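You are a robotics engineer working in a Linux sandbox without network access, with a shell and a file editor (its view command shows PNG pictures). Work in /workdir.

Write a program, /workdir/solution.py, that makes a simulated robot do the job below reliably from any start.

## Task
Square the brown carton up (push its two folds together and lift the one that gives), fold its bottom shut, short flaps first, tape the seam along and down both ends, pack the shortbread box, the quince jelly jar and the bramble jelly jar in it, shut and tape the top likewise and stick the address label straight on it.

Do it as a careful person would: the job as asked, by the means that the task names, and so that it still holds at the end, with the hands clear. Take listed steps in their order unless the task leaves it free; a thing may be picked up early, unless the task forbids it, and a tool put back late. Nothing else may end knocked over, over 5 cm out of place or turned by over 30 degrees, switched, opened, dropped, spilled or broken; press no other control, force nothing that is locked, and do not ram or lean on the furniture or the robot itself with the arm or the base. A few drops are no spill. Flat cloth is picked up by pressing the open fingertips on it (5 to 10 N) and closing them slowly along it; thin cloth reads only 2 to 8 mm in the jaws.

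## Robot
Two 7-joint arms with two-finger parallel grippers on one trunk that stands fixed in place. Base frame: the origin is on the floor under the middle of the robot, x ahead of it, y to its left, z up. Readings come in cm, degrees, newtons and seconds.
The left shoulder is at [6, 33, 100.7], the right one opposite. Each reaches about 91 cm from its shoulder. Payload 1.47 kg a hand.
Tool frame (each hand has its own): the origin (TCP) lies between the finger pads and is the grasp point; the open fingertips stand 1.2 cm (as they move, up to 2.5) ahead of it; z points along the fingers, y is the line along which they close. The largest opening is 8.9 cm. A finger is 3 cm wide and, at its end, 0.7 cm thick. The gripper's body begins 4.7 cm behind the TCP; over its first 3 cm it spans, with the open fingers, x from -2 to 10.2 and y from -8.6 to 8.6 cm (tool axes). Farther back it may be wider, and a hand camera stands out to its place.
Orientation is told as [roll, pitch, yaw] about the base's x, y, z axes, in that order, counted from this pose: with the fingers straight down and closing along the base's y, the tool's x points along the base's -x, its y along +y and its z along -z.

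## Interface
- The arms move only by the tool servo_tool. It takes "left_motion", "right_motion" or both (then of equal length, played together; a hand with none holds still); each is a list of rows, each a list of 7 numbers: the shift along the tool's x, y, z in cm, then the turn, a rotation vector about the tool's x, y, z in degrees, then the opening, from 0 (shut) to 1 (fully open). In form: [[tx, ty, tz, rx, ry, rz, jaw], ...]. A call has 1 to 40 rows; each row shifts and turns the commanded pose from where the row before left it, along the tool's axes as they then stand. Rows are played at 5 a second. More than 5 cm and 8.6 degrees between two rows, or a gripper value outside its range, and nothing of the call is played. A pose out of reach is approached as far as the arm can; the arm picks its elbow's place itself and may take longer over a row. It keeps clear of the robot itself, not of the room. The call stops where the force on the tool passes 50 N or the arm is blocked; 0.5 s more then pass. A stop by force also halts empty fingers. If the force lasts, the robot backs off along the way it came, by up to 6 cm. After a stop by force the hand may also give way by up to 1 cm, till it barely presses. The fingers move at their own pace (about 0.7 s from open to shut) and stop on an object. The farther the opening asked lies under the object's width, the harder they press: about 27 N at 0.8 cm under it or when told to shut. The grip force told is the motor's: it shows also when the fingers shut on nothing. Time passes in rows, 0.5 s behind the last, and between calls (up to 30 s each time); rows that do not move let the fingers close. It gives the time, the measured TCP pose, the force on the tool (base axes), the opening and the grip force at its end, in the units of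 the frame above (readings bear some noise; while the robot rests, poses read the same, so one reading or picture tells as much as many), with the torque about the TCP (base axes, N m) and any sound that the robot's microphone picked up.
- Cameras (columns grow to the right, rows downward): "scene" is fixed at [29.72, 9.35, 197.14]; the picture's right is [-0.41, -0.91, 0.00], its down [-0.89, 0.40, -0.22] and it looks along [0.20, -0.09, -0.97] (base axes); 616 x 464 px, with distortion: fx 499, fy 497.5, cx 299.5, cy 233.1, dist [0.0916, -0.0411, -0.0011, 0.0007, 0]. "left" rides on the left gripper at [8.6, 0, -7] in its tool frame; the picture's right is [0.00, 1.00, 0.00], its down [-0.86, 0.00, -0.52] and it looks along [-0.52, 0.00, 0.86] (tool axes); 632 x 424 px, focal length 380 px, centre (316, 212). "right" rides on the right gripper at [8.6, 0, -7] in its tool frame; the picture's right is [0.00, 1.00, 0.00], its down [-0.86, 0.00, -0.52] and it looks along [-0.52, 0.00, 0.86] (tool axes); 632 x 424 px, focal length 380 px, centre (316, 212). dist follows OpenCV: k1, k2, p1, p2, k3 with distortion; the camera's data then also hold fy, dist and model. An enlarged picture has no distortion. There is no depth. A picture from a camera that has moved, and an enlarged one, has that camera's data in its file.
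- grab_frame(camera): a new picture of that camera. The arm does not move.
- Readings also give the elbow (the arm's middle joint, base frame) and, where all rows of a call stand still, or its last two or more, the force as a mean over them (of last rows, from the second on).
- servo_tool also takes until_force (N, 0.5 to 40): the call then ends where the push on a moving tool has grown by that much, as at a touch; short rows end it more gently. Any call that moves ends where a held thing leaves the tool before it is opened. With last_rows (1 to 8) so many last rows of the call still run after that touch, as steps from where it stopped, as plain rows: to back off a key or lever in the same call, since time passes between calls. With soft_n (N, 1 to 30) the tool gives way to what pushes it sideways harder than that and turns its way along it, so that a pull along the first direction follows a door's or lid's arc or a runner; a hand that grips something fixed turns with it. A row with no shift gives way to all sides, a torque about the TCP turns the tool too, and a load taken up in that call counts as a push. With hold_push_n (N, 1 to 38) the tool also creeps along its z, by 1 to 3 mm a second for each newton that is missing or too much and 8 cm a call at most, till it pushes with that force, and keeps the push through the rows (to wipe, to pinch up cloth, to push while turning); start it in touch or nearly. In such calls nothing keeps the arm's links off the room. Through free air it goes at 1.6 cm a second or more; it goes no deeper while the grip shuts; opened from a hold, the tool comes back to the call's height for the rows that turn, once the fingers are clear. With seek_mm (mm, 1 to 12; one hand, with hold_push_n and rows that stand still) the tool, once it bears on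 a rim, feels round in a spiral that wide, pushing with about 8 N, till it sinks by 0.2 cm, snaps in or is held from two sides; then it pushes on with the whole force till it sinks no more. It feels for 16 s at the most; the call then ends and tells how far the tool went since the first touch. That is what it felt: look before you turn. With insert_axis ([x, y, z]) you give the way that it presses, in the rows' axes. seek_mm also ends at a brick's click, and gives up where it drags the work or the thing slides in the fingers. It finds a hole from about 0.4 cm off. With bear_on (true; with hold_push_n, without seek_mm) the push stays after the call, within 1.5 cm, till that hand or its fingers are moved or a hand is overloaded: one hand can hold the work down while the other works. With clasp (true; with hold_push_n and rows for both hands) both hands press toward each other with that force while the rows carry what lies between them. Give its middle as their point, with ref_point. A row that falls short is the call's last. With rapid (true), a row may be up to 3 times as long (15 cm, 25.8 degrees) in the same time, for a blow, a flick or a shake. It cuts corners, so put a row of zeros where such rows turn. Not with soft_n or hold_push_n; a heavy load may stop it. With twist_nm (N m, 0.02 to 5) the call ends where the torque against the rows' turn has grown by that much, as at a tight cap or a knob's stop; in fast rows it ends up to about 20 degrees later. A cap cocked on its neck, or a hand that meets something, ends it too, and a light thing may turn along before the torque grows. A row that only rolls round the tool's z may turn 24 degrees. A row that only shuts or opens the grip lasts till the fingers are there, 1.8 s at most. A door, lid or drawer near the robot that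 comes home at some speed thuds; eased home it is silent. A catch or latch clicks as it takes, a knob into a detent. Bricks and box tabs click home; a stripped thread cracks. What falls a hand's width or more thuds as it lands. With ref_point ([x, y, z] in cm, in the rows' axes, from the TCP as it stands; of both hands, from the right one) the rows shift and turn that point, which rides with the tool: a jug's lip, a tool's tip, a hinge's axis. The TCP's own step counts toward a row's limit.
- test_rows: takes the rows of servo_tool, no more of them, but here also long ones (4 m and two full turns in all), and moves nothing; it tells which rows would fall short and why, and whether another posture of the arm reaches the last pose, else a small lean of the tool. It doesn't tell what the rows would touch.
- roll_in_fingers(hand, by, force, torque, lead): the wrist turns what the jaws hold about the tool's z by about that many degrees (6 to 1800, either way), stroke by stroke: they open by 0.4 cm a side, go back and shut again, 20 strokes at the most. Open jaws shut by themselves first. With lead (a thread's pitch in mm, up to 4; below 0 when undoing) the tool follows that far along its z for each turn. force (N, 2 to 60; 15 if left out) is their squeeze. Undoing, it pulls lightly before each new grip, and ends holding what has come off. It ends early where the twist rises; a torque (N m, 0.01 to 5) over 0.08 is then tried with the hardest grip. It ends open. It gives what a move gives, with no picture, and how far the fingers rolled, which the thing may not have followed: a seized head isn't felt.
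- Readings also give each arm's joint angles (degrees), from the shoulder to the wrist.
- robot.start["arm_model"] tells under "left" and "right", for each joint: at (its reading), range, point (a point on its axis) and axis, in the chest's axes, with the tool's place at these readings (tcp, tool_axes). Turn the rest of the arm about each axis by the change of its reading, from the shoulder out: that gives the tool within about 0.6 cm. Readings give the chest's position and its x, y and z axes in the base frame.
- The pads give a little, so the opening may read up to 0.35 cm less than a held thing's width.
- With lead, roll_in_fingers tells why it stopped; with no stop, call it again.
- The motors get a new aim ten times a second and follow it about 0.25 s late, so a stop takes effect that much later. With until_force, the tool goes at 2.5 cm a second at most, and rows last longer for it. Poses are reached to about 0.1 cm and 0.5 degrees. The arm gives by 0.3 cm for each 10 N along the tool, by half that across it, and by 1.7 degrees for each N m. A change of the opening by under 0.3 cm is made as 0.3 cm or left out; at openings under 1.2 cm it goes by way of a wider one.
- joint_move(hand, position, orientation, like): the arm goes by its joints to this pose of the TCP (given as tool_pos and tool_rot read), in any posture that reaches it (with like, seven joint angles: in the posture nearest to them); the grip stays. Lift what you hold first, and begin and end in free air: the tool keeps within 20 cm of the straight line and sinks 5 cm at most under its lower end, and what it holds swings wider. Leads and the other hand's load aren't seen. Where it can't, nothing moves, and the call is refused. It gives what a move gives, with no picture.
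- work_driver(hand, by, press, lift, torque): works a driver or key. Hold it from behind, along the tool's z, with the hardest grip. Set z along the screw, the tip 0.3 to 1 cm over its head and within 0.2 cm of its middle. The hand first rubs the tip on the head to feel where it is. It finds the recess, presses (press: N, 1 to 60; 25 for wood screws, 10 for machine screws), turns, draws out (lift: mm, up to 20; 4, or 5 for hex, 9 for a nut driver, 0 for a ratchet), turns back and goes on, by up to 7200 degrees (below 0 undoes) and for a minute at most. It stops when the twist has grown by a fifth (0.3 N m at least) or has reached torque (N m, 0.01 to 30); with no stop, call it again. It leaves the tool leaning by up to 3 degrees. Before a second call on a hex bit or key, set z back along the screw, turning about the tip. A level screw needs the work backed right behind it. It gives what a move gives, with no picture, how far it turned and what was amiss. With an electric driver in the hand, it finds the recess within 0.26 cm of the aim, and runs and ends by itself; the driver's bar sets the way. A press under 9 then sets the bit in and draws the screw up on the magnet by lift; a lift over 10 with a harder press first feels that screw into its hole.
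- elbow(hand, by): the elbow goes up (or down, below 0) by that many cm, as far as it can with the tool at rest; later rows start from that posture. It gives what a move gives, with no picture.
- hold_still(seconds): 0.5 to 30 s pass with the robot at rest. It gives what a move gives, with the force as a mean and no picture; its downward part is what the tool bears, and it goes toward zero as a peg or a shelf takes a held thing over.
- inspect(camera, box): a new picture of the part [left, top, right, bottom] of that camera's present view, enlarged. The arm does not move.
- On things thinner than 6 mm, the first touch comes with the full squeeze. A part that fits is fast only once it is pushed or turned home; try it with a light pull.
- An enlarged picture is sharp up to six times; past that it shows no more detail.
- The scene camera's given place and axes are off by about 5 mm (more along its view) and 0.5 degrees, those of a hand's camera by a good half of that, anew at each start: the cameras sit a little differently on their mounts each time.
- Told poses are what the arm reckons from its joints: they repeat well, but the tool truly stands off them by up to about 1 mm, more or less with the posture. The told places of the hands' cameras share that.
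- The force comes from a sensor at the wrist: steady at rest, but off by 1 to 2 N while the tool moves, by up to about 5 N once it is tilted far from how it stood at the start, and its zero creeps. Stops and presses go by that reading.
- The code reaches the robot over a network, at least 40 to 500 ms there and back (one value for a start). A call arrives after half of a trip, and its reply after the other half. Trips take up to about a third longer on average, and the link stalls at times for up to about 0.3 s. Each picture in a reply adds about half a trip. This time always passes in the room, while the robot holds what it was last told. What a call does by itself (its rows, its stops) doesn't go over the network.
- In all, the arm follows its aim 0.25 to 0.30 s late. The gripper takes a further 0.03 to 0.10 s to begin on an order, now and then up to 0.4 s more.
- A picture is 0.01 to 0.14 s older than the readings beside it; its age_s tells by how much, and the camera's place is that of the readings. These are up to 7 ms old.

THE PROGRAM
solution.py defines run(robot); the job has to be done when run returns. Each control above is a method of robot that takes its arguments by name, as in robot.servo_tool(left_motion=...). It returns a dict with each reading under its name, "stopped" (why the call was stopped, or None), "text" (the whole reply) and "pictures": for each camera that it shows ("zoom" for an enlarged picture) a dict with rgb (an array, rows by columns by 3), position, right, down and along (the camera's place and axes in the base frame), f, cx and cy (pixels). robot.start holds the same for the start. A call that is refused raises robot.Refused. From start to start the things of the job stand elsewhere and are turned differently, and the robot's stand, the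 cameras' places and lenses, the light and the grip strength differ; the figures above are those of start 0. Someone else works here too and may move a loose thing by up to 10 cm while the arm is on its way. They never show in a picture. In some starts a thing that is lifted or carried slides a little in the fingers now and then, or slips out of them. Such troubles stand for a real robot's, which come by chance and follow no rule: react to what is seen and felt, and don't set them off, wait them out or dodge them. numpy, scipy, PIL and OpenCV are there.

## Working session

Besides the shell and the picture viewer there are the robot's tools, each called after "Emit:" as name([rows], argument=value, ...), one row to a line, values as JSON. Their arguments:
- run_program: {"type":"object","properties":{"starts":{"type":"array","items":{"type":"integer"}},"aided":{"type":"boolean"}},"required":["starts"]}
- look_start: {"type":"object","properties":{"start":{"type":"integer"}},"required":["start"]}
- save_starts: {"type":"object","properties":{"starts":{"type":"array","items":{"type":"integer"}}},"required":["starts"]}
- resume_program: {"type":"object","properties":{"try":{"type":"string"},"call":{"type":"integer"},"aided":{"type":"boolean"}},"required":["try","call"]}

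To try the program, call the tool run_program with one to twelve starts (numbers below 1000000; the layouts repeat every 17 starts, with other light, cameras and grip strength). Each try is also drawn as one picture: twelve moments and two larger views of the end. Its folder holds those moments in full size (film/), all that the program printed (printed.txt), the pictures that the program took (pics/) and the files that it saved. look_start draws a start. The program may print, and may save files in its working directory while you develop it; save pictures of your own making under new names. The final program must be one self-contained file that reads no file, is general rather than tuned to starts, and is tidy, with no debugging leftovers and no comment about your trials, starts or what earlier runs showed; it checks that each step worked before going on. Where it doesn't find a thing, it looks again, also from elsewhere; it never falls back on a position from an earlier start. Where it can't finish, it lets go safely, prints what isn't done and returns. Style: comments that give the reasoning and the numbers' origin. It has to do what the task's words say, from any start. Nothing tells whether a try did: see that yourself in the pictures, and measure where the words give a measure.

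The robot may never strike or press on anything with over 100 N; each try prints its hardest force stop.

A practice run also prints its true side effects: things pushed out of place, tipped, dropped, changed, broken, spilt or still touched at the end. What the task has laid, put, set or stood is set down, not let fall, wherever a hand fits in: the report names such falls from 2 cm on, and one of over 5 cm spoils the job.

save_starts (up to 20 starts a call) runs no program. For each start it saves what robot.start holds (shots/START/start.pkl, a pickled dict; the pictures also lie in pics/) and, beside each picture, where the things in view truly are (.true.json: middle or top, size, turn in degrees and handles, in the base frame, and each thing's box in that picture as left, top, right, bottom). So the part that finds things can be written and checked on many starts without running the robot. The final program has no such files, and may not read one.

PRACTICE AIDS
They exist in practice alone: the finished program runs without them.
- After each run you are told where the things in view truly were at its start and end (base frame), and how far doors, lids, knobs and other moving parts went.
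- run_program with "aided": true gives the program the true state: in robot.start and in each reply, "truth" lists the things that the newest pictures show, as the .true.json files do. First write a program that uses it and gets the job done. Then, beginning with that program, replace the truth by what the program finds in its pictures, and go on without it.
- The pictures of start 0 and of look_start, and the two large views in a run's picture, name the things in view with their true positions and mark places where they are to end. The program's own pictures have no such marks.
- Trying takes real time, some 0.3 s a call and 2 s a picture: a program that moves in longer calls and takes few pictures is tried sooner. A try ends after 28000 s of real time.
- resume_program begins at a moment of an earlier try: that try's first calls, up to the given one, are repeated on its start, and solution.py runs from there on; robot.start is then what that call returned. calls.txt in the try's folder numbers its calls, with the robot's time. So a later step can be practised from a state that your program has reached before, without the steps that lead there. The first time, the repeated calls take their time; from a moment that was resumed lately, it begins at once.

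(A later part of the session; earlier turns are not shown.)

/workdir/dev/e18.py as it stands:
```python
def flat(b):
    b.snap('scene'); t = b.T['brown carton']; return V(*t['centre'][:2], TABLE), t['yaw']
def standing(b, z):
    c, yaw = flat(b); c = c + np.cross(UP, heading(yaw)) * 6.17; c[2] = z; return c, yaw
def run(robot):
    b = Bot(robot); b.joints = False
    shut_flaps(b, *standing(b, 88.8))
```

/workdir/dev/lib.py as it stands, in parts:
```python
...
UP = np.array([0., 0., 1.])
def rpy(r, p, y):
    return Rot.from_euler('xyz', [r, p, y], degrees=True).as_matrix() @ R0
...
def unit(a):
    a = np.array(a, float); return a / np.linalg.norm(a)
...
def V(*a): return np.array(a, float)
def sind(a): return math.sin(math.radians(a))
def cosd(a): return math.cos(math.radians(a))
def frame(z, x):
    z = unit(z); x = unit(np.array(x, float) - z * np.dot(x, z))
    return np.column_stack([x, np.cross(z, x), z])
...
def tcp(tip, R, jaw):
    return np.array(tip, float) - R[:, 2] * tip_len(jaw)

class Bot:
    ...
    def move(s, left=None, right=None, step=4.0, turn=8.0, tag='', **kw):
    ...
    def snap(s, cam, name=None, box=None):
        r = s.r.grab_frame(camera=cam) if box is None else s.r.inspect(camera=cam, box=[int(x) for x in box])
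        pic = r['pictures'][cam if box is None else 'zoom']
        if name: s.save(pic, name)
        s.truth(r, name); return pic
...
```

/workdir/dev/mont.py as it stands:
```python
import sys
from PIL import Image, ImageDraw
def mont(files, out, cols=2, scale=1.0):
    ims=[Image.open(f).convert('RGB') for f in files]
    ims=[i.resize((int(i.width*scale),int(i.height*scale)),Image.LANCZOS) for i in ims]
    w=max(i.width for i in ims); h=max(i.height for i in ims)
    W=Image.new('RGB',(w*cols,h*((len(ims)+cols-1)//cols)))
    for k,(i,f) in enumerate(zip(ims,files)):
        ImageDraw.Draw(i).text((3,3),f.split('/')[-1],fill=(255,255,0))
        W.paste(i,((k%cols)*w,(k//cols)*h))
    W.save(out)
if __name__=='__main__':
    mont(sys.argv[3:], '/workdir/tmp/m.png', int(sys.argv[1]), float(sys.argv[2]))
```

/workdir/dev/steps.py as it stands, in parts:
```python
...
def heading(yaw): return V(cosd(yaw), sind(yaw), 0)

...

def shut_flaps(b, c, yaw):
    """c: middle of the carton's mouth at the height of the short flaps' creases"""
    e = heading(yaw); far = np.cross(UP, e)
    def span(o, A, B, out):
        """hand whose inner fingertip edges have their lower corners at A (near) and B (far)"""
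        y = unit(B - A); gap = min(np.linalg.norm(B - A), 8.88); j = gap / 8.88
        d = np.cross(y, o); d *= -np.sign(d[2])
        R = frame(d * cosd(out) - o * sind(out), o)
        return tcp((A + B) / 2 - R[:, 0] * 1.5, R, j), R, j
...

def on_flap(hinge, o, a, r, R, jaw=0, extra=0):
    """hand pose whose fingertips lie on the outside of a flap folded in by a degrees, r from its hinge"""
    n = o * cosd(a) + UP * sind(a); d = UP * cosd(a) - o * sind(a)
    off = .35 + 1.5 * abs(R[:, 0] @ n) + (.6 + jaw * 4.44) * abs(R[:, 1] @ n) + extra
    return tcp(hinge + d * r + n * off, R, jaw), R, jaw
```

View /workdir/tmp/m.png

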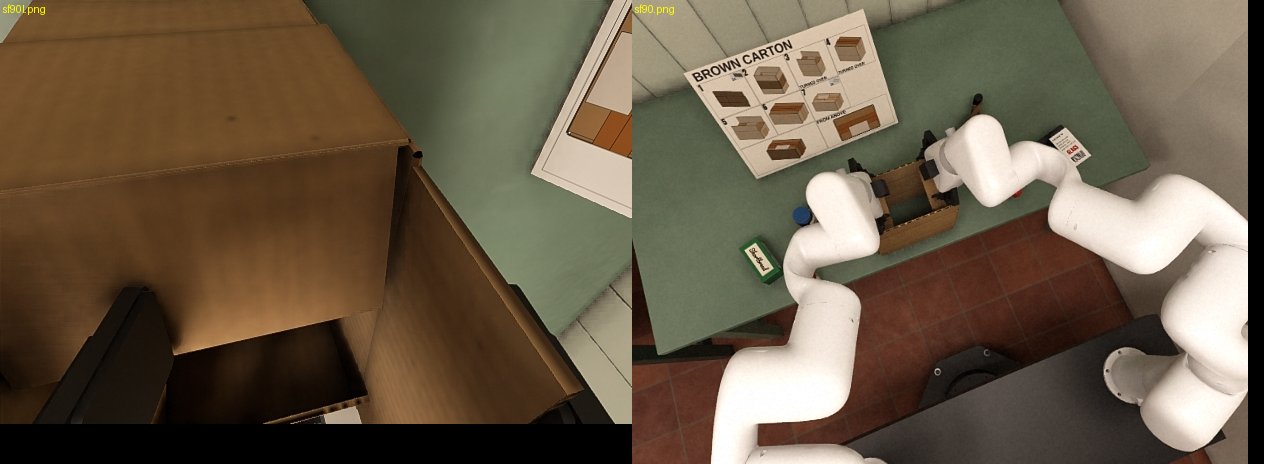

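```bash
cd /workdir/dev && python3 - <<'E'
s=open('steps.py').read()
i=s.index('def shut_flaps'); j=s.index('def on_flap')
new='''def shut_flaps(b, c, yaw, OUT=62):
    """c: middle of the carton's mouth at the height of the short flaps' creases"""
    e = heading(yaw); far = np.cross(UP, e)
    def span(o, A, B, out=OUT):
        """hand whose inner fingertip edges have their lower corners at A (near) and B (far)"""
        y = unit(B - A); gap = min(np.linalg.norm(B - A), 8.88); j = gap / 8.88
        d = np.cross(y, o); d *= -np.sign(d[2])
        R = frame(d * cosd(out) - o * sind(out), -d)
        return tcp((A + B) / 2 + R[:, 0] * 1.5, R, j), R, j
    def P(o, y, x, z): return c + o * y + far * x + UP * z
    def short(o, y, z, phi=20):
        A = P(o, y, -1.3, z); return span(o, A, A + (far * cosd(phi) + UP * sind(phi)) * 8.88)
    def both(f, args, **kw): return b.move(left=[f(-e, *a) for a in args], right=[f(e, *a) for a in args], **kw)
    b.move(left=[(P(-e, 18, -3, 17), rpy(0, 0, 180), 1)], right=[(P(e, 18, -3, 17), rpy(0, 0, 180), 1)])
    both(short, [(15, 10), (14, 2.7)])
    both(short, [(12.3, 2.7), (10.5, 2.9), (8.8, 2.9), (7.8, 2.2)], step=1); b.snap('scene', 'sf60')
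    Z = -1.6
    both(short, [(7.6, .5), (8, Z)], step=.6); b.snap('scene', 'sf90'); b.snap('left', 'sf90l')
    def long(a, r):
        return 6 - r * sind(a) + .35 * cosd(a), .4 + r * cosd(a) + .35 * sind(a)
    def far_flap(o, a, r):
        return span(o, P(o, 8, -1.3, Z), P(o, 8, *long(a, r)))
    for grp in ([(5, 2.5), (15, 3.2), (30, 3.4)], [(45, 3.5), (60, 3.4)], [(75, 3.3), (85, 3.2), (95, 3.2)]):
        both(far_flap, grp, step=.5, turn=3); b.snap('scene', f'ff{grp[-1][0]}')
    b.snap('left', 'ffl')
    o = -e
    def near_flap(a, r, press, lift=0, y=7):
        x, z = long(a, r); return span(o, P(o, y, -x, z + lift), P(o, y, 1.3, .85 - press + lift))
    p, R = b.cmd['left']
    b.move(left=[(p + UP * 3 + o * 6, R, .6), near_flap(-10, 3.2, 0, 1.5, 14), near_flap(-10, 3.2, 0, 1.5)]); b.snap('scene', 'nf0')
    b.move(left=[near_flap(-10, 3.2, 1.2)], step=.5); b.snap('scene', 'nf1')
    p, R = b.cmd['right']; b.move(right=[(p + UP * 3 + e * 6, R), (p + UP * 12 + e * 10, R), (V(45, -25, 105), rpy(0, 0, 180), 1)])
    for grp in ([(5, 3.2), (15, 3.7), (30, 3.8)], [(45, 3.7), (60, 3.5)], [(75, 3.3), (85, 3.2), (102, 3.2)]):
        b.move(left=[near_flap(a, r, 1.2) for a, r in grp], step=.5, turn=3); b.snap('scene', f'nf{grp[-1][0]}')
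    b.snap('left', 'nfl')

'''
open('steps.py','w').write(s[:i]+new+s[j:])
E
sed -i 's/b.joints = False/b.joints = True/' e18.py; ./mk steps.py e18.py
cat > /workdir/dev/pr <<'E'
#!/bin/bash
# pr [width] [from] [to]: printed.txt of the newest run
d=$(ls -d /workdir/runs/* | tail -1); sed -n "${2:-1},${3:-200}p" $d/printed.txt | sed 's/, /,/g; s/,90,\[21.0,9.1,0.4\]//; s/'"'"'//g' | cut -c1-${1:-220}
E
chmod +x /workdir/dev/pr
```

```text
(no output)
```

Emit:
resume_program(try="026_start17", call=41, aided=true)

```text
start 17: the program ran to its end; ended at 119 s after 29 calls; force stops 0; side effects: parcel left bottom is still touched; picture: runs/028_start17/film.png
truly, at the start (base frame, cm): brown carton middle [69.4, 10.8, 74.2], turned -93.0 degrees; shortbread box middle [64.6, 41.2, 76.2], turned -163.0 degrees; brown carton inside top [65.5, 11.0, 80.3], turned -93.0 degrees; quince jelly jar middle [55.6, 31.9, 77.0], turned -65.0 degrees; bramble jelly jar middle [71.6, 27.9, 77.0], turned -4.0 degrees; address label middle [62.9, -43.2, 81.5], turned -75.0 degrees; brown carton right bottom flap middle [61.4, -5.4, 74.4], turned to -0.0 degrees (shut 90.0, open 0.0); brown carton back bottom flap middle [61.3, -0.9, 75.0], turned to 0.0 degrees (shut 90.0, open 0.0); brown carton left bottom flap middle [62.4, 15.6, 74.8], turned to 0.0 degrees (shut 90.0, open 0.0); brown carton front bottom flap middle [61.8, 11.1, 74.2], turned to 0.0 degrees (shut 90.0, open 0.0); brown carton back wall middle [68.9, -1.2, 75.0], turned to 178.0 degrees (shut 90.0, open 0.0); brown carton left wall middle [69.6, 15.3, 74.8], turned to 2.0 degrees (shut 90.0, open 0.0); red tape gun middle [71.9, -23.8, 76.9], turned 5.0 degrees; brown carton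 back top flap middle [76.5, -1.5, 75.0], turned to 0.0 degrees (shut 90.0, open 0.0); brown carton left top flap middle [76.9, 15.0, 74.8], turned to 0.0 degrees (shut 90.0, open 0.0)
truly, at the end (base frame, cm): brown carton middle [49.2, 3.6, 84.2], turned -85.0 degrees; brown carton inside top [55.1, 4.2, 88.4], turned -85.0 degrees; quince jelly jar middle [55.6, 31.9, 77.0], turned -65.0 degrees; address label middle [62.9, -43.2, 81.5], turned -75.0 degrees; brown carton back bottom flap middle [61.2, 4.0, 92.3], turned to -0.6 degrees (shut 90.0, open 0.0); brown carton left bottom flap middle [54.2, 11.5, 89.5], turned to 71.1 degrees (shut 90.0, open 0.0); brown carton back wall middle [61.5, 4.0, 84.7], turned to 93.8 degrees (shut 90.0, open 0.0); brown carton front bottom flap middle [48.7, 3.6, 91.8], turned to -1.6 degrees (shut 90.0, open 0.0); brown carton back top flap middle [61.9, 4.0, 77.1], turned to -0.4 degrees (shut 90.0, open 0.0); brown carton right bottom flap middle [56.0, -5.9, 91.5], turned to 17.7 degrees (shut 90.0, open 0.0); brown carton right wall middle [56.3, -6.8, 84.5], turned to 86.2 degrees (shut 90.0, open 0.0); brown carton front top flap middle [49.8, 3.6, 76.6], turned to 6.5 degrees (shut 90.0, open 0.0); brown carton right top flap middle [56.6, -6.8, 77.2], turned to 1.1 degrees (shut 90.0, open 0.0); leaflet middle [98.7, 16.6, 87.3], turned -87.0 degrees; label stand middle [65.5, -42.5, 77.7], turned -75.0 degrees; red tape gun middle [71.9, -23.8, 76.9], turned 5.0 degrees
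truly, parts that move: brown carton right bottom flap turns from 90 (shut) to 0 (open) degrees: -0 at the start, -0 to 35.4 on the way, 17.7 at the end; brown carton back bottom flap turns from 90 (shut) to 0 (open) degrees: 0 at the start, -4 to 6 on the way, -0.6 at the end; brown carton left bottom flap turns from 90 (shut) to 0 (open) degrees: 0 at the start, 0 to 105.3 on the way, 71.1 at the end; brown carton front bottom flap turns from 90 (shut) to 0 (open) degrees: 0 at the start, -2.6 to 0.1 on the way, -1.6 at the end; brown carton back wall turns from 90 (shut) to 0 (open) degrees: 178 at the start, 86.8 to 178 on the way, 93.8 at the end; brown carton left wall turns from 90 (shut) to 0 (open) degrees: 2 at the start, 2 to 93.2 on the way, 93.2 at the end; brown carton back top flap turns from 90 (shut) to 0 (open) degrees: 0 at the start, -4.1 to 0.6 on the way, -0.4 at the end; brown carton left top flap turns from 90 (shut) to 0 (open) degrees: 0 at the start, 0 to 0 on the way, 0 at the end
] T[-0.07, -0.01, -0.08] w4.72 j[-52, 60, 75, 119, 22, 18, -129]
   TRUTH ff95 ([50.4, 3.6, 84.4], -90.0, 89, [21.0, 9.1, 0.4]) {'bbf': 3.6, 'btf': -1.4, 'bw': 87.5, 'fbf': -1.3, 'ftf': 15.7, 'lbf': 96.7, 'rbf': 25.1, 'rtf': -0.9, 'rw': 92.5}
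   TRUTH ffl ([50.4, 3.6, 84.4], -90.0, 89, [21.0, 9.1, 0.4]) {'bbf': 3.6, 'btf': -1.4, 'bw': 87.5, 'fbf': -1.3, 'ftf': 15.7, 'lbf': 96.8, 'rbf': 25.1, 'rtf': -0.9, 'rw': 92.5}
[101.6]  L [59.6, 10.35, 94.27] [34.2, 56.8, 121.6] F[-0.4, 11.4, 3.4] T[0.05, -0.04, 0.07] w8.7 j[-48, 49, 66, 104, 25, 53, -85]
   TRUTH nf0 ([49.2, 4.5, 84.3], -85.0, 88, [21.0, 9.1, 0.4]) {'bbf': 1.9, 'btf': 0.4, 'bw': 94.3, 'fbf': -2.6, 'ftf': 6.5, 'lbf': 69.4, 'rbf': 21.5, 'rtf': 1.4, 'rw': 85.7}
[103.9]  L [59.93, 9.7, 93.95] [40.0, 52.3, 126.5] F[-5.7, 10.0, 38.2] T[1.7, -0.34, 0.34] w8.7 j[-44, 49, 63, 100, 24, 57, -78]
   TRUTH nf1 ([49.3, 3.5, 84.2], -83.0, 88, [21.0, 9.1, 0.4]) {'bbf': -4.0, 'btf': -0.1, 'bw': 94.2, 'fbf': -2.6, 'ftf': 6.5, 'lbf': 69.3, 'rbf': 22.8, 'rtf': 1.2, 'rw': 85.8}
[106.0]  R [61.29, -13.6, 94.03] [47.2, 51.9, -48.4] F[-0.7, 0.3, 0.1] T[-0.04, -0.06, -0.09] w4.49 j[-62, 54, 78, 119, 23, 28, -128] stopped in row 3 (right hand): the held thing left the tool; the commanded pose is now the measured one
[110.5]  R [45.1, -24.95, 105.12] [0.2, 0.1, 179.9] F[0.2, -0.1, 0.7] T[0.01, 0.04, -0.01] w8.89 j[-135, 18, 151, 119, -9, 77, 20]
[112.4]  L [61.87, 10.26, 94.11] [53.5, 44.9, 136.9] F[-0.7, -2.1, 0.1] T[0.12, -0.03, -0.08] w7.1 j[-37, 54, 58, 88, 23, 67, -68]
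   TRUTH nf30 ([49.2, 3.5, 84.1], -84.0, 88, [21.0, 9.1, 0.4]) {'bbf': -0.5, 'btf': -0.4, 'bw': 94.0, 'fbf': -2.0, 'ftf': 6.5, 'lbf': 69.1, 'rbf': 17.7, 'rtf': 1.2, 'rw': 86.0}
[114.4]  L [62.46, 10.75, 93.81] [48.8, 47.7, 133.5] F[-1.1, -2.1, -0.3] T[0.08, -0.05, -0.02] w5.26 j[-38, 54, 58, 88, 22, 65, -71]
   TRUTH nf60 ([49.2, 3.5, 84.1], -84.0, 88, [21.0, 9.1, 0.4]) {'bbf': -0.5, 'btf': -0.4, 'bw': 94.0, 'fbf': -2.0, 'ftf': 6.5, 'lbf': 69.1, 'rbf': 17.7, 'rtf': 1.2, 'rw': 86.0}
[117.8]  L [61.55, 10.79, 93.01] [8.2, 59.2, 99.0] F[-0.4, -1.8, 0.7] T[-0.01, 0.03, -0.04] w4.1 j[-48, 49, 67, 106, 22, 44, -95]
   TRUTH nf102 ([49.2, 3.6, 84.1], -85.0, 88, [21.0, 9.1, 0.4]) {'bbf': -0.6, 'btf': -0.4, 'bw': 93.8, 'fbf': -1.6, 'ftf': 6.5, 'lbf': 71.1, 'rbf': 17.7, 'rtf': 1.1, 'rw': 86.2}
   TRUTH nfl ([49.2, 3.6, 84.2], -85.0, 88, [21.0, 9.1, 0.4]) {'bbf': -0.6, 'btf': -0.4, 'bw': 93.8, 'fbf': -1.6, 'ftf': 6.5, 'lbf': 71.1, 'rbf': 17.7, 'rtf': 1.1, 'rw': 86.2}
```

```bash
cd /workdir && dev/pr 260 1 16; python3 dev/mont.py 2 1 runs/028_start17/sf90l.png runs/028_start17/sf60.png
```

```text
   TRUTH None ([55.4,1.9,84.6],-89.0) {bbf: 0.0,bw: 91.5,fbf: 0.1,lbf: 0.0,ltf: 0.0,lw: 88.5,rbf: -0.0,rtf: -0.0,rw: 88.5}
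[74.8]  L [58.26,19.98,105.79] [0.1,0.0,179.9] F[-0.1,-0.3,0.1] T[0.05,-0.02,-0.01] w8.89 j[12,12,2,87,0,81,14] R [58.93,-16.01,105.76] [0.1,0.0,-179.9] F[-0.3,0.3,0.2] T[-0.04,-0.04,-0.01] w8.89 j[12,16,7,82,-2,82,19]
[79.0]  L [63.59,16.39,94.86] [-37.8,56.0,58.1] F[-0.5,-1.7,-0.7] T[-0.02,-0.05,0.03] w8.89 j[-3,23,0,107,74,67,-147] R [64.11,-12.25,94.79] [38.3,56.2,-55.6] F[-0.5,1.1,0.3] T[-0.1,-0.04,-0.08] w8.89 j[-7,26,11,104,72,62,-145]
[81.3]  L [63.86,10.79,94.46] [-37.3,55.6,58.7] F[-0.4,4.9,1.3] T[0.08,0.05,-0.16] w8.97 j[2,24,3,106,77,60,-146] R [64.15,-6.78,94.45] [37.7,55.6,-56.3] F[-0.6,-7.7,3.1] T[-0.27,0.01,0.15] w8.97 j[-3,27,14,103,74,56,-144]
   TRUTH sf60 ([56.0,2.5,84.6],-89.0) {bbf: 1.4,btf: 0.6,bw: 93.9,fbf: 0.1,ftf: 0.4,lbf: 44.6,lw: 86.1,rbf: 32.7,rw: 86.1}
[83.9]  L [64.03,10.5,91.49] [-38.8,55.9,57.6] F[3.3,0.6,11.1] T[-0.27,-0.18,0.14] w9.01 j[3,27,2,106,80,60,-150] R [64.45,-6.89,92.19] [38.2,55.6,-55.7] F[-2.6,-9.6,22.7] T[-0.35,0.42,0.09] w8.7 j[-3,30,14,103,75,55,-146]
   TRUTH sf90 ([55.4,2.5,84.6],-89.0) {bbf: 3.6,btf: -3.6,bw: 90.8,fbf: -1.4,ftf: 6.1,lbf: 101.3,lw: 89.2,rbf: 35.4,rw: 89.2}
   TRUTH sf90l ([55.4,2.5,84.6],-89.0) {bbf: 3.6,btf: -3.6,bw: 90.7,fbf: -1.4,ftf: 6.2,lbf: 101.9,lw: 89.3,rbf: 35.4,rtf: -0.0,rw: 89.3}
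[91.3]  L [61.71,10.57,92.08] [-60.3,42.2,41.1] F[-2.0,-1.1,10.4] T[0.2,0.59,0.12] w7.84 j[-60,65,80,125,17,10,-138] R [62.31,-6.8,92.02] [62.3,41.7,-37.8] F[3.0,-2.7,8.3] T[-0.11,0.05,0.03] w8.07 j[-53,66,79,122,20,8,-142]
   TRUTH ff30 ([52.7,2.8,84.3],-89.0,89,[21.0,9.1,0.4]) {bbf: 6.0,btf: -3.1,bw: 86.8,fbf: -1.4,ftf: 18.6,lbf: 105.3,rbf: 33.4,rtf: -0.0,rw: 93.2}
[93.6]  L [61.33,10.98,92.28] [-63.6,40.7,38.6] F[0.7,-0.9,1.3] T[-0.23,-0.03,0.07] w6.08 j[-62,67,81,127,15,8,-140] R [61.77,-7.09,92.49] [63.3,40.9,-36.8] F[0.2,-1.4,2.5] T[-0.08,0.05,-0.04] w6.16 j[-55,66,80,123,19,8,-142] stopped in row 3 (left hand): the 
[94.9]  L [60.92,10.91,91.98] [-62.8,41.4,39.1] F[0.4,-1.4,17.1] T[-0.25,0.11,0.09] w6.2 j[-62,67,81,127,15,8,-140] R [61.36,-7.29,91.13] [62.5,41.4,-37.9] F[1.9,-2.2,6.2] T[-0.05,0.09,-0.1] w6.24 j[-55,67,79,124,18,6,-142]
   TRUTH ff60 ([50.8,3.0,84.2],-89.0,88,[21.0,9.1,0.4]) {bbf: 5.8,btf: -4.1,bw: 86.9,fbf: -1.4,ftf: 20.9,lbf: 99.4,rbf: 32.3,rtf: -0.9,rw: 93.1}
[97.9]  L [61.37,11.34,91.79] [-48.5,50.3,49.8] F[-0.4,2.3,24.4] T[0.44,-0.29,0.1] w4.72 j[-59,59,78,122,19,18,-127] R [61.33,-7.34,90.3] [47.4,52.0,-48.6] F[1.0,-1.4,1.6] T[-0.07,-0.01,-0.08] w4.72 j[-52,60,75,119,22,18,-129]
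   TRUTH ff95 ([50.4,3.6,84.4],-90.0,89,[21.0,9.1,0.4]) {bbf: 3.6,btf: -1.4,bw: 87.5,fbf: -1.3,ftf: 15.7,lbf: 96.7,rbf: 25.1,rtf: -0.9,rw: 92.5}
   TRUTH ffl ([50.4,3.6,84.4],-90.0,89,[21.0,9.1,0.4]) {bbf: 3.6,btf: -1.4,bw: 87.5,fbf: -1.3,ftf: 15.7,lbf: 96.8,rbf: 25.1,rtf: -0.9,rw: 92.5}
```

View /workdir/tmp/m.png

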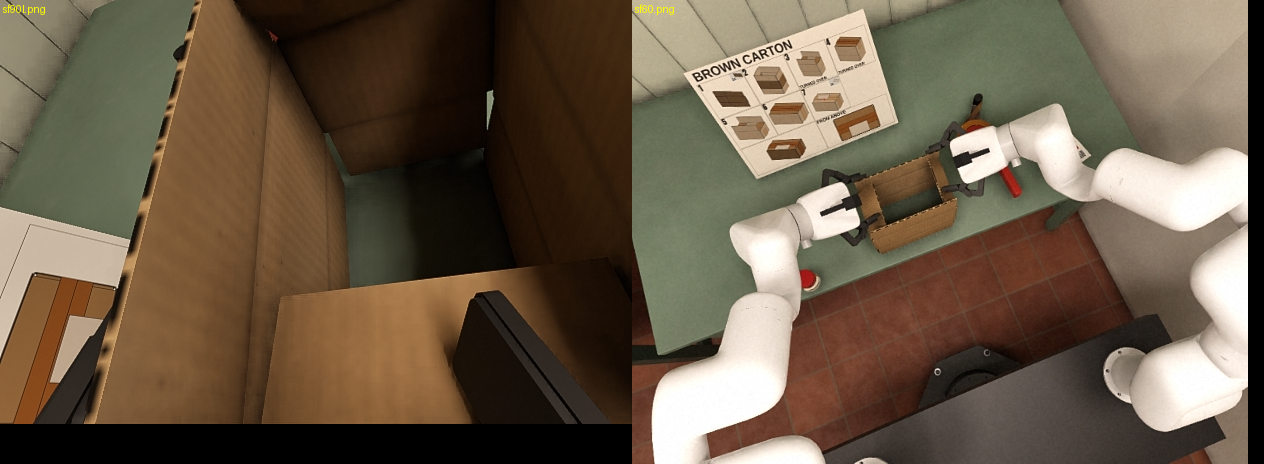

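```bash
cd /workdir/dev && python3 - <<'E'
s=open('steps.py').read()
s=s.replace("OUT=62","OUT=58")
s=s.replace("""R = frame(d * cosd(out) - o * sind(out), -d)
        return tcp((A + B) / 2 + R[:, 0] * 1.5, R, j), R, j""","""R = frame(d * cosd(out) - o * sind(out), d)
        return tcp((A + B) / 2 - R[:, 0] * 1.5, R, j), R, j""")
s=s.replace("""    b.move(left=[(P(-e, 18, -3, 17), rpy(0, 0, 180), 1)], right=[(P(e, 18, -3, 17), rpy(0, 0, 180), 1)])
""","")
s=s.replace("""both(short, [(12.3, 2.7), (10.5, 2.9), (8.8, 2.9), (7.8, 2.2)], step=1)""","""both(short, [(12.3, 2.7), (10.5, 3.0), (8.8, 3.3), (7.3, 3.0), (6.3, 2.1)], step=1)""")
s=s.replace("""both(short, [(7.6, .5), (8, Z)], step=.6)""","""both(short, [(6.1, .8), (6.6, -.4), (8, Z)], step=.6)""")
s=s.replace("Z = -1.6","Z = -1.4")
open('steps.py','w').write(s)
E
./mk steps.py e18.py
```

```text
(no output)
```

Emit:
resume_program(try="026_start17", call=41, aided=true)

```text
start 17: the program ran to its end; ended at 107 s after 26 calls; force stops 0; side effects: parcel left bottom is still touched; picture: runs/029_start17/film.png
truly, at the start (base frame, cm): brown carton middle [69.4, 10.8, 74.2], turned -93.0 degrees; shortbread box middle [64.6, 41.2, 76.2], turned -163.0 degrees; brown carton inside top [65.5, 11.0, 80.3], turned -93.0 degrees; quince jelly jar middle [55.6, 31.9, 77.0], turned -65.0 degrees; bramble jelly jar middle [71.6, 27.9, 77.0], turned -4.0 degrees; address label middle [62.9, -43.2, 81.5], turned -75.0 degrees; brown carton right bottom flap middle [61.4, -5.4, 74.4], turned to -0.0 degrees (shut 90.0, open 0.0); brown carton back bottom flap middle [61.3, -0.9, 75.0], turned to 0.0 degrees (shut 90.0, open 0.0); brown carton left bottom flap middle [62.4, 15.6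, 74.8], turned to 0.0 degrees (shut 90.0, open 0.0); brown carton front bottom flap middle [61.8, 11.1, 74.2], turned to 0.0 degrees (shut 90.0, open 0.0); brown carton back wall middle [68.9, -1.2, 75.0], turned to 178.0 degrees (shut 90.0, open 0.0); brown carton left wall middle [69.6, 15.3, 74.8], turned to 2.0 degrees (shut 90.0, open 0.0); red tape gun middle [71.9, -23.8, 76.9], turned 5.0 degrees; brown carton back top flap middle [76.5, -1.5, 75.0], turned to 0.0 degrees (shut 90.0, open 0.0); brown carton left top flap middle [76.9, 15.0, 74.8], turned to 0.0 degrees (shut 90.0, open 0.0)
truly, at the end (base frame, cm): brown carton middle [50.9, -2.0, 84.6], turned -84.0 degrees; shortbread box middle [64.6, 41.2, 76.2], turned -163.0 degrees; brown carton inside top [57.0, -1.3, 88.6], turned -84.0 degrees; quince jelly jar middle [55.6, 31.9, 77.0], turned -65.0 degrees; address label middle [62.9, -43.2, 81.5], turned -75.0 degrees; brown carton left bottom flap middle [56.1, 6.2, 90.0], turned to 67.1 degrees (shut 90.0, open 0.0); brown carton left wall middle [56.0, 9.0, 84.6], turned to 86.8 degrees (shut 90.0, open 0.0); brown carton back bottom flap middle [62.4, -1.4, 92.2], turned to 15.7 degrees (shut 90.0, open 0.0); brown carton back wall middle [63.2, -1.3, 84.7], turned to 93.2 degrees (shut 90.0, open 0.0); brown carton front bottom flap middle [50.8, -2.0, 92.2], turned to -1.3 degrees (shut 90.0, open 0.0); brown carton back top flap middle [63.3, -1.4, 77.0], turned to 0.5 degrees (shut 90.0, open 0.0); brown carton right bottom flap middle [58.0, -9.2, 89.0], turned to 87.2 degrees (shut 90.0, open 0.0); brown carton front top flap middle [51.3, -1.9, 77.0], turned to 7.6 degrees (shut 90.0, open 0.0); brown carton right wall middle [58.2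, -12.3, 84.7], turned to 86.8 degrees (shut 90.0, open 0.0); leaflet middle [98.7, 16.6, 87.3], turned -87.0 degrees; red tape gun middle [71.9, -23.8, 76.9], turned 5.0 degrees
truly, parts that move: brown carton right bottom flap turns from 90 (shut) to 0 (open) degrees: -0 at the start, -0 to 116.7 on the way, 87.2 at the end; brown carton back bottom flap turns from 90 (shut) to 0 (open) degrees: 0 at the start, 0 to 35.1 on the way, 15.7 at the end; brown carton left bottom flap turns from 90 (shut) to 0 (open) degrees: 0 at the start, 0 to 117 on the way, 67.1 at the end; brown carton front bottom flap turns from 90 (shut) to 0 (open) degrees: 0 at the start, -1.5 to 0.1 on the way, -1.3 at the end; brown carton back wall turns from 90 (shut) to 0 (open) degrees: 178 at the start, 91.5 to 178 on the way, 93.2 at the end; brown carton left wall turns from 90 (shut) to 0 (open) degrees: 2 at the start, 2 to 88.5 on the way, 86.8 at the end; brown carton back top flap turns from 90 (shut) to 0 (open) degrees: 0 at the start, -5.4 to 1.3 on the way, 0.5 at the end; brown carton left top flap turns from 90 (shut) to 0 (open) degrees: 0 at the start, 0 to 0 on the way, 0 at the end
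: 32.1, 'btf': -0.4, 'bw': 92.8, 'fbf': -1.5, 'lbf': 112.2, 'lw': 87.2, 'rbf': 112.2, 'rw': 87.2}
[87.9]  L [61.42, 10.99, 91.61] [43.0, -50.0, -124.7] F[1.0, -3.2, 10.8] T[-0.24, -0.3, 0.1] w4.49 j[1, 20, 6, 115, 82, 54, 22] R [61.65, -6.86, 91.62] [-42.5, -50.3, 126.2] F[0.5, 1.3, 11.5] T[0.01, -0.2, -0.12] w4.56 j[0, 23, 12, 112, 81, 50, 25]
   TRUTH ff95 ([53.2, 2.1, 84.3], -89.0, 88, [21.0, 9.1, 0.4]) {'bbf': 34.9, 'btf': -4.3, 'bw': 92.9, 'fbf': -1.4, 'lbf': 100.5, 'lw': 87.1, 'rbf': 101.5, 'rw': 87.1}
   TRUTH ffl ([52.8, 2.0, 84.2], -89.0, 88, [21.0, 9.1, 0.4]) {'bbf': 25.0, 'btf': -5.4, 'bw': 93.3, 'fbf': -1.4, 'lbf': 104.0, 'lw': 86.7, 'rbf': 103.1, 'rw': 86.7}
[91.5]  L [59.47, 9.72, 94.37] [-30.6, -53.3, -63.1] F[0.0, 3.6, 0.2] T[0.23, -0.12, 0.21] w8.78 j[2, 27, 2, 98, 61, 76, 77]
   TRUTH nf0 ([51.5, -0.3, 84.6], -89.0, 90, [21.0, 9.1, 0.4]) {'bbf': 20.3, 'btf': -1.6, 'bw': 93.4, 'fbf': -1.4, 'ftf': 8.3, 'lbf': 71.6, 'lw': 86.6, 'rbf': 106.2, 'rw': 86.6}
[94.0]  L [59.42, 9.25, 92.03] [-41.3, -50.1, -55.0] F[-0.4, -1.5, -0.8] T[0.07, -0.05, -0.01] w8.7 j[4, 33, 0, 94, 61, 80, 82]
   TRUTH nf1 ([50.8, -0.4, 84.5], -85.0, 89, [21.0, 9.1, 0.4]) {'bbf': 18.0, 'btf': 0.5, 'bw': 93.4, 'fbf': -1.3, 'lbf': 69.3, 'lw': 86.6, 'rbf': 105.5, 'rw': 86.6}
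[98.7]  R [45.05, -25.03, 105.05] [-0.2, 0.1, -179.9] F[-0.5, 0.5, 0.0] T[-0.07, -0.07, 0.0] w8.89 j[-1, -16, 11, 120, 3, 76, 8]
[100.6]  L [61.31, 9.75, 92.4] [-54.4, -43.0, -45.3] F[-1.2, -2.0, -0.1] T[0.1, -0.06, -0.03] w7.18 j[2, 42, 0, 81, 60, 90, 94]
   TRUTH nf30 ([50.9, -2.0, 84.6], -84.0, 90, [21.0, 9.1, 0.4]) {'bbf': 15.7, 'btf': 0.5, 'bw': 93.2, 'fbf': -1.3, 'ftf': 7.6, 'lbf': 67.1, 'lw': 86.8, 'rbf': 87.2, 'rw': 86.8}
[102.8]  L [61.85, 10.13, 92.0] [-50.0, -45.8, -48.5] F[-1.2, -1.6, -0.1] T[0.09, -0.06, -0.02] w5.23 j[2, 41, 0, 82, 60, 87, 90]
   TRUTH nf60 ([50.9, -2.0, 84.6], -84.0, 90, [21.0, 9.1, 0.4]) {'bbf': 15.7, 'btf': 0.5, 'bw': 93.2, 'fbf': -1.3, 'ftf': 7.6, 'lbf': 67.1, 'lw': 86.8, 'rbf': 87.2, 'rw': 86.8}
[106.2]  L [60.95, 10.18, 91.29] [-10.9, -57.4, -79.6] F[-0.9, -1.3, 1.7] T[0.0, 0.03, -0.03] w4.06 j[4, 28, 1, 102, 65, 68, 62]
   TRUTH nf102 ([50.9, -2.0, 84.6], -84.0, 90, [21.0, 9.1, 0.4]) {'bbf': 15.7, 'btf': 0.5, 'bw': 93.2, 'fbf': -1.3, 'ftf': 7.6, 'lbf': 67.1, 'lw': 86.8, 'rbf': 87.2, 'rw': 86.8}
   TRUTH nfl ([50.9, -2.0, 84.6], -84.0, 90, [21.0, 9.1, 0.4]) {'bbf': 15.7, 'btf': 0.5, 'bw': 93.2, 'fbf': -1.3, 'ftf': 7.6, 'lbf': 67.1, 'lw': 86.8, 'rbf': 87.2, 'rw': 86.8}
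```

```bash
cd /workdir && dev/pr 260 1 17
```

```text
   TRUTH None ([55.4,1.9,84.6],-89.0) {bbf: 0.0,bw: 91.5,fbf: 0.1,lbf: 0.0,ltf: 0.0,lw: 88.5,rbf: -0.0,rtf: -0.0,rw: 88.5}
[74.0]  L [63.58,16.31,94.84] [34.4,-53.0,-117.7] F[-0.4,-1.5,-1.0] T[-0.06,-0.06,0.03] w8.89 j[-1,21,0,108,72,63,35] R [64.04,-12.18,94.9] [-34.6,-53.2,119.9] F[-0.3,0.5,0.1] T[-0.06,-0.03,-0.04] w8.89 j[-2,23,7,106,71,60,37]
[76.7]  L [63.83,8.88,94.47] [34.2,-52.8,-117.7] F[0.4,2.6,1.6] T[0.09,0.08,-0.2] w8.93 j[4,23,4,107,75,55,38] R [64.04,-4.85,94.62] [-34.4,-52.9,119.8] F[-0.4,-5.2,3.3] T[-0.18,0.04,0.15] w8.97 j[4,25,10,104,74,52,40]
   TRUTH sf60 ([55.7,2.1,84.6],-87.0) {bbf: 0.2,btf: 1.3,bw: 93.8,fbf: -1.5,ftf: 0.9,lbf: 60.0,lw: 86.2,rbf: 54.4,rw: 86.2}
[79.7]  L [63.63,9.8,91.04] [34.7,-53.3,-118.0] F[0.0,-5.5,2.1] T[-0.18,0.09,0.15] w8.85 j[3,26,5,108,78,55,32] R [63.93,-5.35,91.74] [-35.3,-53.6,120.7] F[1.1,6.7,8.9] T[0.05,0.19,-0.21] w8.93 j[2,28,11,104,76,52,35]
   TRUTH sf90 ([55.2,2.1,84.6],-88.0) {bbf: 5.7,btf: -0.6,bw: 93.3,fbf: -1.5,ftf: 4.6,lbf: 111.7,lw: 86.7,rbf: 98.1,rw: 86.7}
   TRUTH sf90l ([55.2,2.1,84.6],-88.0) {bbf: 5.7,btf: -0.6,bw: 93.3,fbf: -1.5,ftf: 4.6,lbf: 112.0,lw: 86.7,rbf: 99.2,rw: 86.7}
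[83.7]  L [61.76,10.18,92.04] [57.3,-41.0,-134.4] F[-0.1,-4.3,6.0] T[-0.15,0.47,0.19] w7.76 j[2,19,7,119,94,50,3] R [62.05,-6.12,92.16] [-58.1,-40.7,137.4] F[0.4,3.0,5.4] T[0.06,0.09,-0.1] w7.64 j[0,22,14,116,94,47,3]
   TRUTH ff30 ([54.0,2.1,84.5],-89.0,87,[21.0,9.1,0.4]) {bbf: 17.2,btf: -0.4,bw: 92.8,fbf: -1.5,ftf: 8.8,lbf: 117.0,lw: 87.2,rbf: 116.7,rw: 87.2}
[85.5]  L [61.05,10.6,91.69] [58.7,-40.4,-135.6] F[1.8,-4.5,4.7] T[-0.23,-0.04,0.06] w5.89 j[1,18,7,121,95,51,0] R [61.26,-6.55,91.72] [-59.0,-40.6,138.0] F[1.0,3.1,5.1] T[0.03,0.03,-0.06] w5.85 j[0,21,14,117,95,48,1]
   TRUTH ff60 ([53.7,2.1,84.4],-89.0,88,[21.0,9.1,0.4]) {bbf: 32.1,btf: -0.4,bw: 92.8,fbf: -1.5,lbf: 112.2,lw: 87.2,rbf: 112.2,rw: 87.2}
[87.9]  L [61.42,10.99,91.61] [43.0,-50.0,-124.7] F[1.0,-3.2,10.8] T[-0.24,-0.3,0.1] w4.49 j[1,20,6,115,82,54,22] R [61.65,-6.86,91.62] [-42.5,-50.3,126.2] F[0.5,1.3,11.5] T[0.01,-0.2,-0.12] w4.56 j[0,23,12,112,81,50,25]
   TRUTH ff95 ([53.2,2.1,84.3],-89.0,88,[21.0,9.1,0.4]) {bbf: 34.9,btf: -4.3,bw: 92.9,fbf: -1.4,lbf: 100.5,lw: 87.1,rbf: 101.5,rw: 87.1}
   TRUTH ffl ([52.8,2.0,84.2],-89.0,88,[21.0,9.1,0.4]) {bbf: 25.0,btf: -5.4,bw: 93.3,fbf: -1.4,lbf: 104.0,lw: 86.7,rbf: 103.1,rw: 86.7}
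[91.5]  L [59.47,9.72,94.37] [-30.6,-53.3,-63.1] F[0.0,3.6,0.2] T[0.23,-0.12,0.21] w8.78 j[2,27,2,98,61,76,77]
   TRUTH nf0 ([51.5,-0.3,84.6],-89.0) {bbf: 20.3,btf: -1.6,bw: 93.4,fbf: -1.4,ftf: 8.3,lbf: 71.6,lw: 86.6,rbf: 106.2,rw: 86.6}
[94.0]  L [59.42,9.25,92.03] [-41.3,-50.1,-55.0] F[-0.4,-1.5,-0.8] T[0.07,-0.05,-0.01] w8.7 j[4,33,0,94,61,80,82]
```

```bash
cd /workdir/dev && python3 - <<'E'
s=open('steps.py').read()
i=s.index('def shut_flaps'); j=s.index('def on_flap')
new='''def shut_flaps(b, c, yaw, OUT=58):
    """c: middle of the carton's mouth at the height of the short flaps' creases"""
    e = heading(yaw); far = np.cross(UP, e)
    def span(o, A, B, press=0):
        """hand whose inner fingertip edges have their lower corners at A (near) and B (far)"""
        y = unit(B - A); gap = min(np.linalg.norm(B - A), 8.88); j = gap / 8.88
        d = np.cross(y, o); d *= -np.sign(d[2])
        R = frame(d * cosd(OUT) - o * sind(OUT), d)
        return tcp((A + B) / 2 - R[:, 0] * 1.5 - UP * press, R, j), R, j
    def P(o, y, x, z): return c + o * y + far * x + UP * z
    def short(o, y, z, press=0, x=-.7, phi=16):
        A = P(o, y, x, z); return span(o, A, A + (far * cosd(phi) + UP * sind(phi)) * 8.88, press)
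    def both(f, args, **kw): return b.move(left=[f(-e, *a) for a in args], right=[f(e, *a) for a in args], **kw)
    both(short, [(15, 10), (14, 2.7)])
    both(short, [(12.3, 2.7), (10.5, 3.0), (8.8, 3.3), (7.3, 3.0), (6.3, 2.1), (6.1, .8), (6.3, -.8)], step=1); b.snap('scene', 'sf60')
    Z = -.5; PR = 1.4
    both(short, [(6.3, 3.8), (8.8, 2.5, 0, -1.1), (8.8, Z, PR, -1.1)], step=.8); b.snap('scene', 'sf90')
    def long(a, r):
        return 6 - r * sind(a) + .35 * cosd(a), .4 + r * cosd(a) + .35 * sind(a)
    def far_flap(o, a, r, z=Z, press=PR):
        return span(o, P(o, 8.8, -1.1, z), P(o, 8.8, *long(a, r)), press)
    for grp in ([(0, 2.3), (15, 3.0), (30, 3.4)], [(45, 3.6), (60, 3.5)], [(75, 3.4), (88, 3.4)], [(90, 3.4, 1.5, 1)]):
        both(far_flap, grp, step=.5, turn=3); b.snap('scene', f'ff{grp[-1][0]}')
    o = -e
    def near_flap(a, r, press, y=7):
        x, z = long(a, r); return span(o, P(o, y, -x, z), P(o, y, 1.3, .85), press)
    p, R = b.cmd['left']
    b.move(left=[(p + UP * 2.5, R), (p + UP * 2.5 + o * 6, R), near_flap(-12, 3, -1.5, 14), near_flap(-12, 3, -1.5)]); b.snap('scene', 'nf0')
    b.move(left=[near_flap(-12, 3, 1.6)], step=.5); b.snap('scene', 'nf1')
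    p, R = b.cmd['right']; b.move(right=[(p + UP * 2.5, R), (p + UP * 3 + e * 6, R), (p + UP * 12 + e * 10, R), (V(45, -25, 105), rpy(0, 0, 180), 1)])
    for grp in ([(5, 3.2), (15, 3.5), (30, 3.6)], [(45, 3.6), (60, 3.5)], [(75, 3.3), (90, 3.2)]):
        b.move(left=[near_flap(a, r, 1.6) for a, r in grp], step=.5, turn=3); b.snap('scene', f'nf{grp[-1][0]}')
    b.snap('left', 'nfl')

'''
open('steps.py','w').write(s[:i]+new+s[j:])
E
sed -i 's/b.joints = True/b.joints = False/' e18.py; ./mk steps.py e18.py
```

```text
(no output)
```

Emit:
resume_program(try="026_start17", call=41, aided=true)

```text
start 17: the program ran to its end; ended at 118 s after 29 calls; force stops 0; side effects: parcel back bottom is still touched; picture: runs/030_start17/film.png
truly, at the start (base frame, cm): brown carton middle [69.4, 10.8, 74.2], turned -93.0 degrees; shortbread box middle [64.6, 41.2, 76.2], turned -163.0 degrees; brown carton inside top [65.5, 11.0, 80.3], turned -93.0 degrees; quince jelly jar middle [55.6, 31.9, 77.0], turned -65.0 degrees; bramble jelly jar middle [71.6, 27.9, 77.0], turned -4.0 degrees; address label middle [62.9, -43.2, 81.5], turned -75.0 degrees; brown carton right bottom flap middle [61.4, -5.4, 74.4], turned to -0.0 degrees (shut 90.0, open 0.0); brown carton back bottom flap middle [61.3, -0.9, 75.0], turned to 0.0 degrees (shut 90.0, open 0.0); brown carton left bottom flap middle [62.4, 15.6, 74.8], turned to 0.0 degrees (shut 90.0, open 0.0); brown carton front bottom flap middle [61.8, 11.1, 74.2], turned to 0.0 degrees (shut 90.0, open 0.0); brown carton back wall middle [68.9, -1.2, 75.0], turned to 178.0 degrees (shut 90.0, open 0.0); brown carton left wall middle [69.6, 15.3, 74.8], turned to 2.0 degrees (shut 90.0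, open 0.0); red tape gun middle [71.9, -23.8, 76.9], turned 5.0 degrees; brown carton back top flap middle [76.5, -1.5, 75.0], turned to 0.0 degrees (shut 90.0, open 0.0); brown carton left top flap middle [76.9, 15.0, 74.8], turned to 0.0 degrees (shut 90.0, open 0.0)
truly, at the end (base frame, cm): brown carton middle [45.2, 9.2, 88.7], turned -116.0 degrees; shortbread box middle [64.6, 41.2, 76.2], turned -163.0 degrees; quince jelly jar middle [55.6, 31.9, 77.0], turned -65.0 degrees; bramble jelly jar middle [71.6, 27.9, 77.0], turned -4.0 degrees; address label middle [62.9, -43.2, 81.5], turned -75.0 degrees; brown carton back bottom flap middle [59.0, 6.8, 93.7], turned to -8.8 degrees (shut 90.0, open 0.0); brown carton left bottom flap middle [55.2, 14.7, 86.6], turned to 49.5 degrees (shut 90.0, open 0.0); brown carton back wall middle [55.4, 2.3, 88.7], turned to 95.4 degrees (shut 90.0, open 0.0); brown carton left wall middle [53.4, 12.1, 80.7], turned to 84.6 degrees (shut 90.0, open 0.0); brown carton front bottom flap middle [48.3, 14.0, 93.8], turned to -1.5 degrees (shut 90.0, open 0.0); brown carton right bottom flap middle [50.6, 4.5, 99.7], turned to 36.7 degrees (shut 90.0, open 0.0); brown carton back top flap middle [52.7, -2.7, 83.7], turned to -10.0 degrees (shut 90.0, open 0.0); brown carton right wall middle [47.2, -0.6, 96.7], turned to 84.6 degrees (shut 90.0, open 0.0); brown carton front top flap middle [42.2, 4.4, 83.7], turned to 4.0 degrees (shut 90.0, open 0.0); brown carton right top flap middle [44.1, -5.1, 91.9], turned to 0.0 degrees (shut 90.0, open 0.0); red tape gun middle [71.9, -23.8, 76.9], turned 5.0 degrees
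truly, parts that move: brown carton right bottom flap turns from 90 (shut) to 0 (open) degrees: -0 at the start, -0 to 73 on the way, 36.7 at the end; brown carton back bottom flap turns from 90 (shut) to 0 (open) degrees: 0 at the start, -27 to 6.5 on the way, -8.8 at the end; brown carton left bottom flap turns from 90 (shut) to 0 (open) degrees: 0 at the start, 0 to 91.4 on the way, 49.5 at the end; brown carton front bottom flap turns from 90 (shut) to 0 (open) degrees: 0 at the start, -7.6 to 0.1 on the way, -1.5 at the end; brown carton back wall turns from 90 (shut) to 0 (open) degrees: 178 at the start, 86.9 to 178 on the way, 95.4 at the end; brown carton left wall turns from 90 (shut) to 0 (open) degrees: 2 at the start, 2 to 93.1 on the way, 84.6 at the end; brown carton back top flap turns from 90 (shut) to 0 (open) degrees: 0 at the start, -25.2 to 8.1 on the way, -10 at the end; brown carton left top flap turns from 90 (shut) to 0 (open) degrees: 0 at the start, 0 to 3.2 on the way, 2.3 at the end
rw': 90.9}
[96.7]  L [63.93, 12.55, 94.21] [-11.3, -54.3, -80.3] F[-0.1, -1.2, 6.7] T[0.39, -0.23, 0.0] w3.78 j R [62.96, -8.01, 91.36] [21.0, -56.4, 73.3] F[-0.5, 0.3, 0.2] T[-0.07, -0.06, -0.07] w3.67 j stopped in row 11 (left hand): the held thing left the tool; the commanded pose is now the measured one
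[98.6]  L [63.65, 12.04, 93.94] [-13.4, -54.8, -78.4] F[11.8, -3.0, 35.2] T[2.04, -1.01, -0.79] w3.78 j R [62.93, -8.09, 91.49] [21.0, -56.4, 73.3] F[-0.4, 0.7, 0.3] T[-0.1, -0.05, -0.03] w3.67 j
   TRUTH ff90 ([48.6, 14.4, 86.4], -112.0, 92, [21.0, 9.1, 0.4]) {'bbf': -27.0, 'bw': 94.8, 'fbf': -1.5, 'ftf': 7.7, 'lbf': 49.9, 'ltf': 2.6, 'lw': 85.2, 'rbf': 36.7, 'rtf': -0.0, 'rw': 85.2}
[101.0]  L [59.03, 9.15, 93.99] [-29.8, -54.8, -64.1] F[-0.6, -1.1, 2.1] T[0.22, -0.11, -0.01] w8.62 j
   TRUTH nf0 ([44.1, 10.1, 88.8], -113.0, 96, [21.0, 9.1, 0.4]) {'bbf': -10.5, 'btf': -10.6, 'bw': 95.3, 'fbf': -1.5, 'ftf': 4.0, 'lbf': 49.8, 'ltf': 1.4, 'lw': 84.7, 'rbf': 36.7, 'rtf': -0.0, 'rw': 84.7}
[103.6]  L [58.96, 9.05, 90.81] [-30.1, -55.0, -63.8] F[-0.7, -1.6, 0.4] T[0.1, -0.05, -0.04] w8.62 j
   TRUTH nf1 ([44.5, 14.0, 87.5], -142.0, 87, [21.0, 9.1, 0.4]) {'bbf': -11.5, 'btf': -10.6, 'bw': 95.3, 'fbf': -1.5, 'ftf': 4.0, 'lbf': 49.7, 'ltf': 2.8, 'lw': 84.7, 'rbf': 36.7, 'rtf': -0.0, 'rw': 84.7}
[109.7]  R [44.93, -24.98, 105.17] [0.1, 0.0, 180.0] F[-0.2, 0.3, 0.1] T[-0.05, -0.04, -0.01] w8.85 j
[111.7]  L [60.63, 9.64, 91.15] [-44.0, -49.7, -52.9] F[-1.0, -2.0, -0.4] T[0.09, -0.05, -0.07] w6.47 j
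   TRUTH nf30 ([45.2, 11.8, 88.0], -132.0, 90, [21.0, 9.1, 0.4]) {'bbf': -10.3, 'btf': -10.6, 'bw': 95.3, 'fbf': -1.5, 'ftf': 4.0, 'lbf': 49.6, 'ltf': 2.5, 'lw': 84.7, 'rbf': 36.7, 'rtf': -0.0, 'rw': 84.7}
[113.5]  L [61.18, 9.85, 90.83] [-36.3, -53.2, -59.1] F[-0.9, -1.8, 0.1] T[0.08, -0.03, -0.06] w4.72 j
   TRUTH nf60 ([45.6, 10.3, 88.9], -120.0, 95, [21.0, 9.1, 0.4]) {'bbf': -9.5, 'btf': -10.3, 'bw': 95.4, 'fbf': -1.5, 'ftf': 4.0, 'lbf': 49.6, 'lw': 84.6, 'rbf': 36.7, 'rtf': 0.0, 'rw': 84.6}
[117.0]  L [60.38, 9.95, 90.11] [1.3, -58.4, -90.3] F[-0.8, -1.6, -0.8] T[0.02, -0.04, 0.0] w4.17 j
   TRUTH nf90 ([45.2, 9.2, 88.7], -116.0, 94, [21.0, 9.1, 0.4]) {'bbf': -8.8, 'btf': -10.0, 'bw': 95.4, 'fbf': -1.5, 'ftf': 4.0, 'lbf': 49.5, 'lw': 84.6, 'rbf': 36.7, 'rtf': 0.0, 'rw': 84.6}
   TRUTH nfl ([45.2, 9.2, 88.7], -116.0, 94, [21.0, 9.1, 0.4]) {'bbf': -8.8, 'btf': -10.0, 'bw': 95.4, 'fbf': -1.5, 'ftf': 4.0, 'lbf': 49.5, 'lw': 84.6, 'rbf': 36.7, 'rtf': 0.0, 'rw': 84.6}
```

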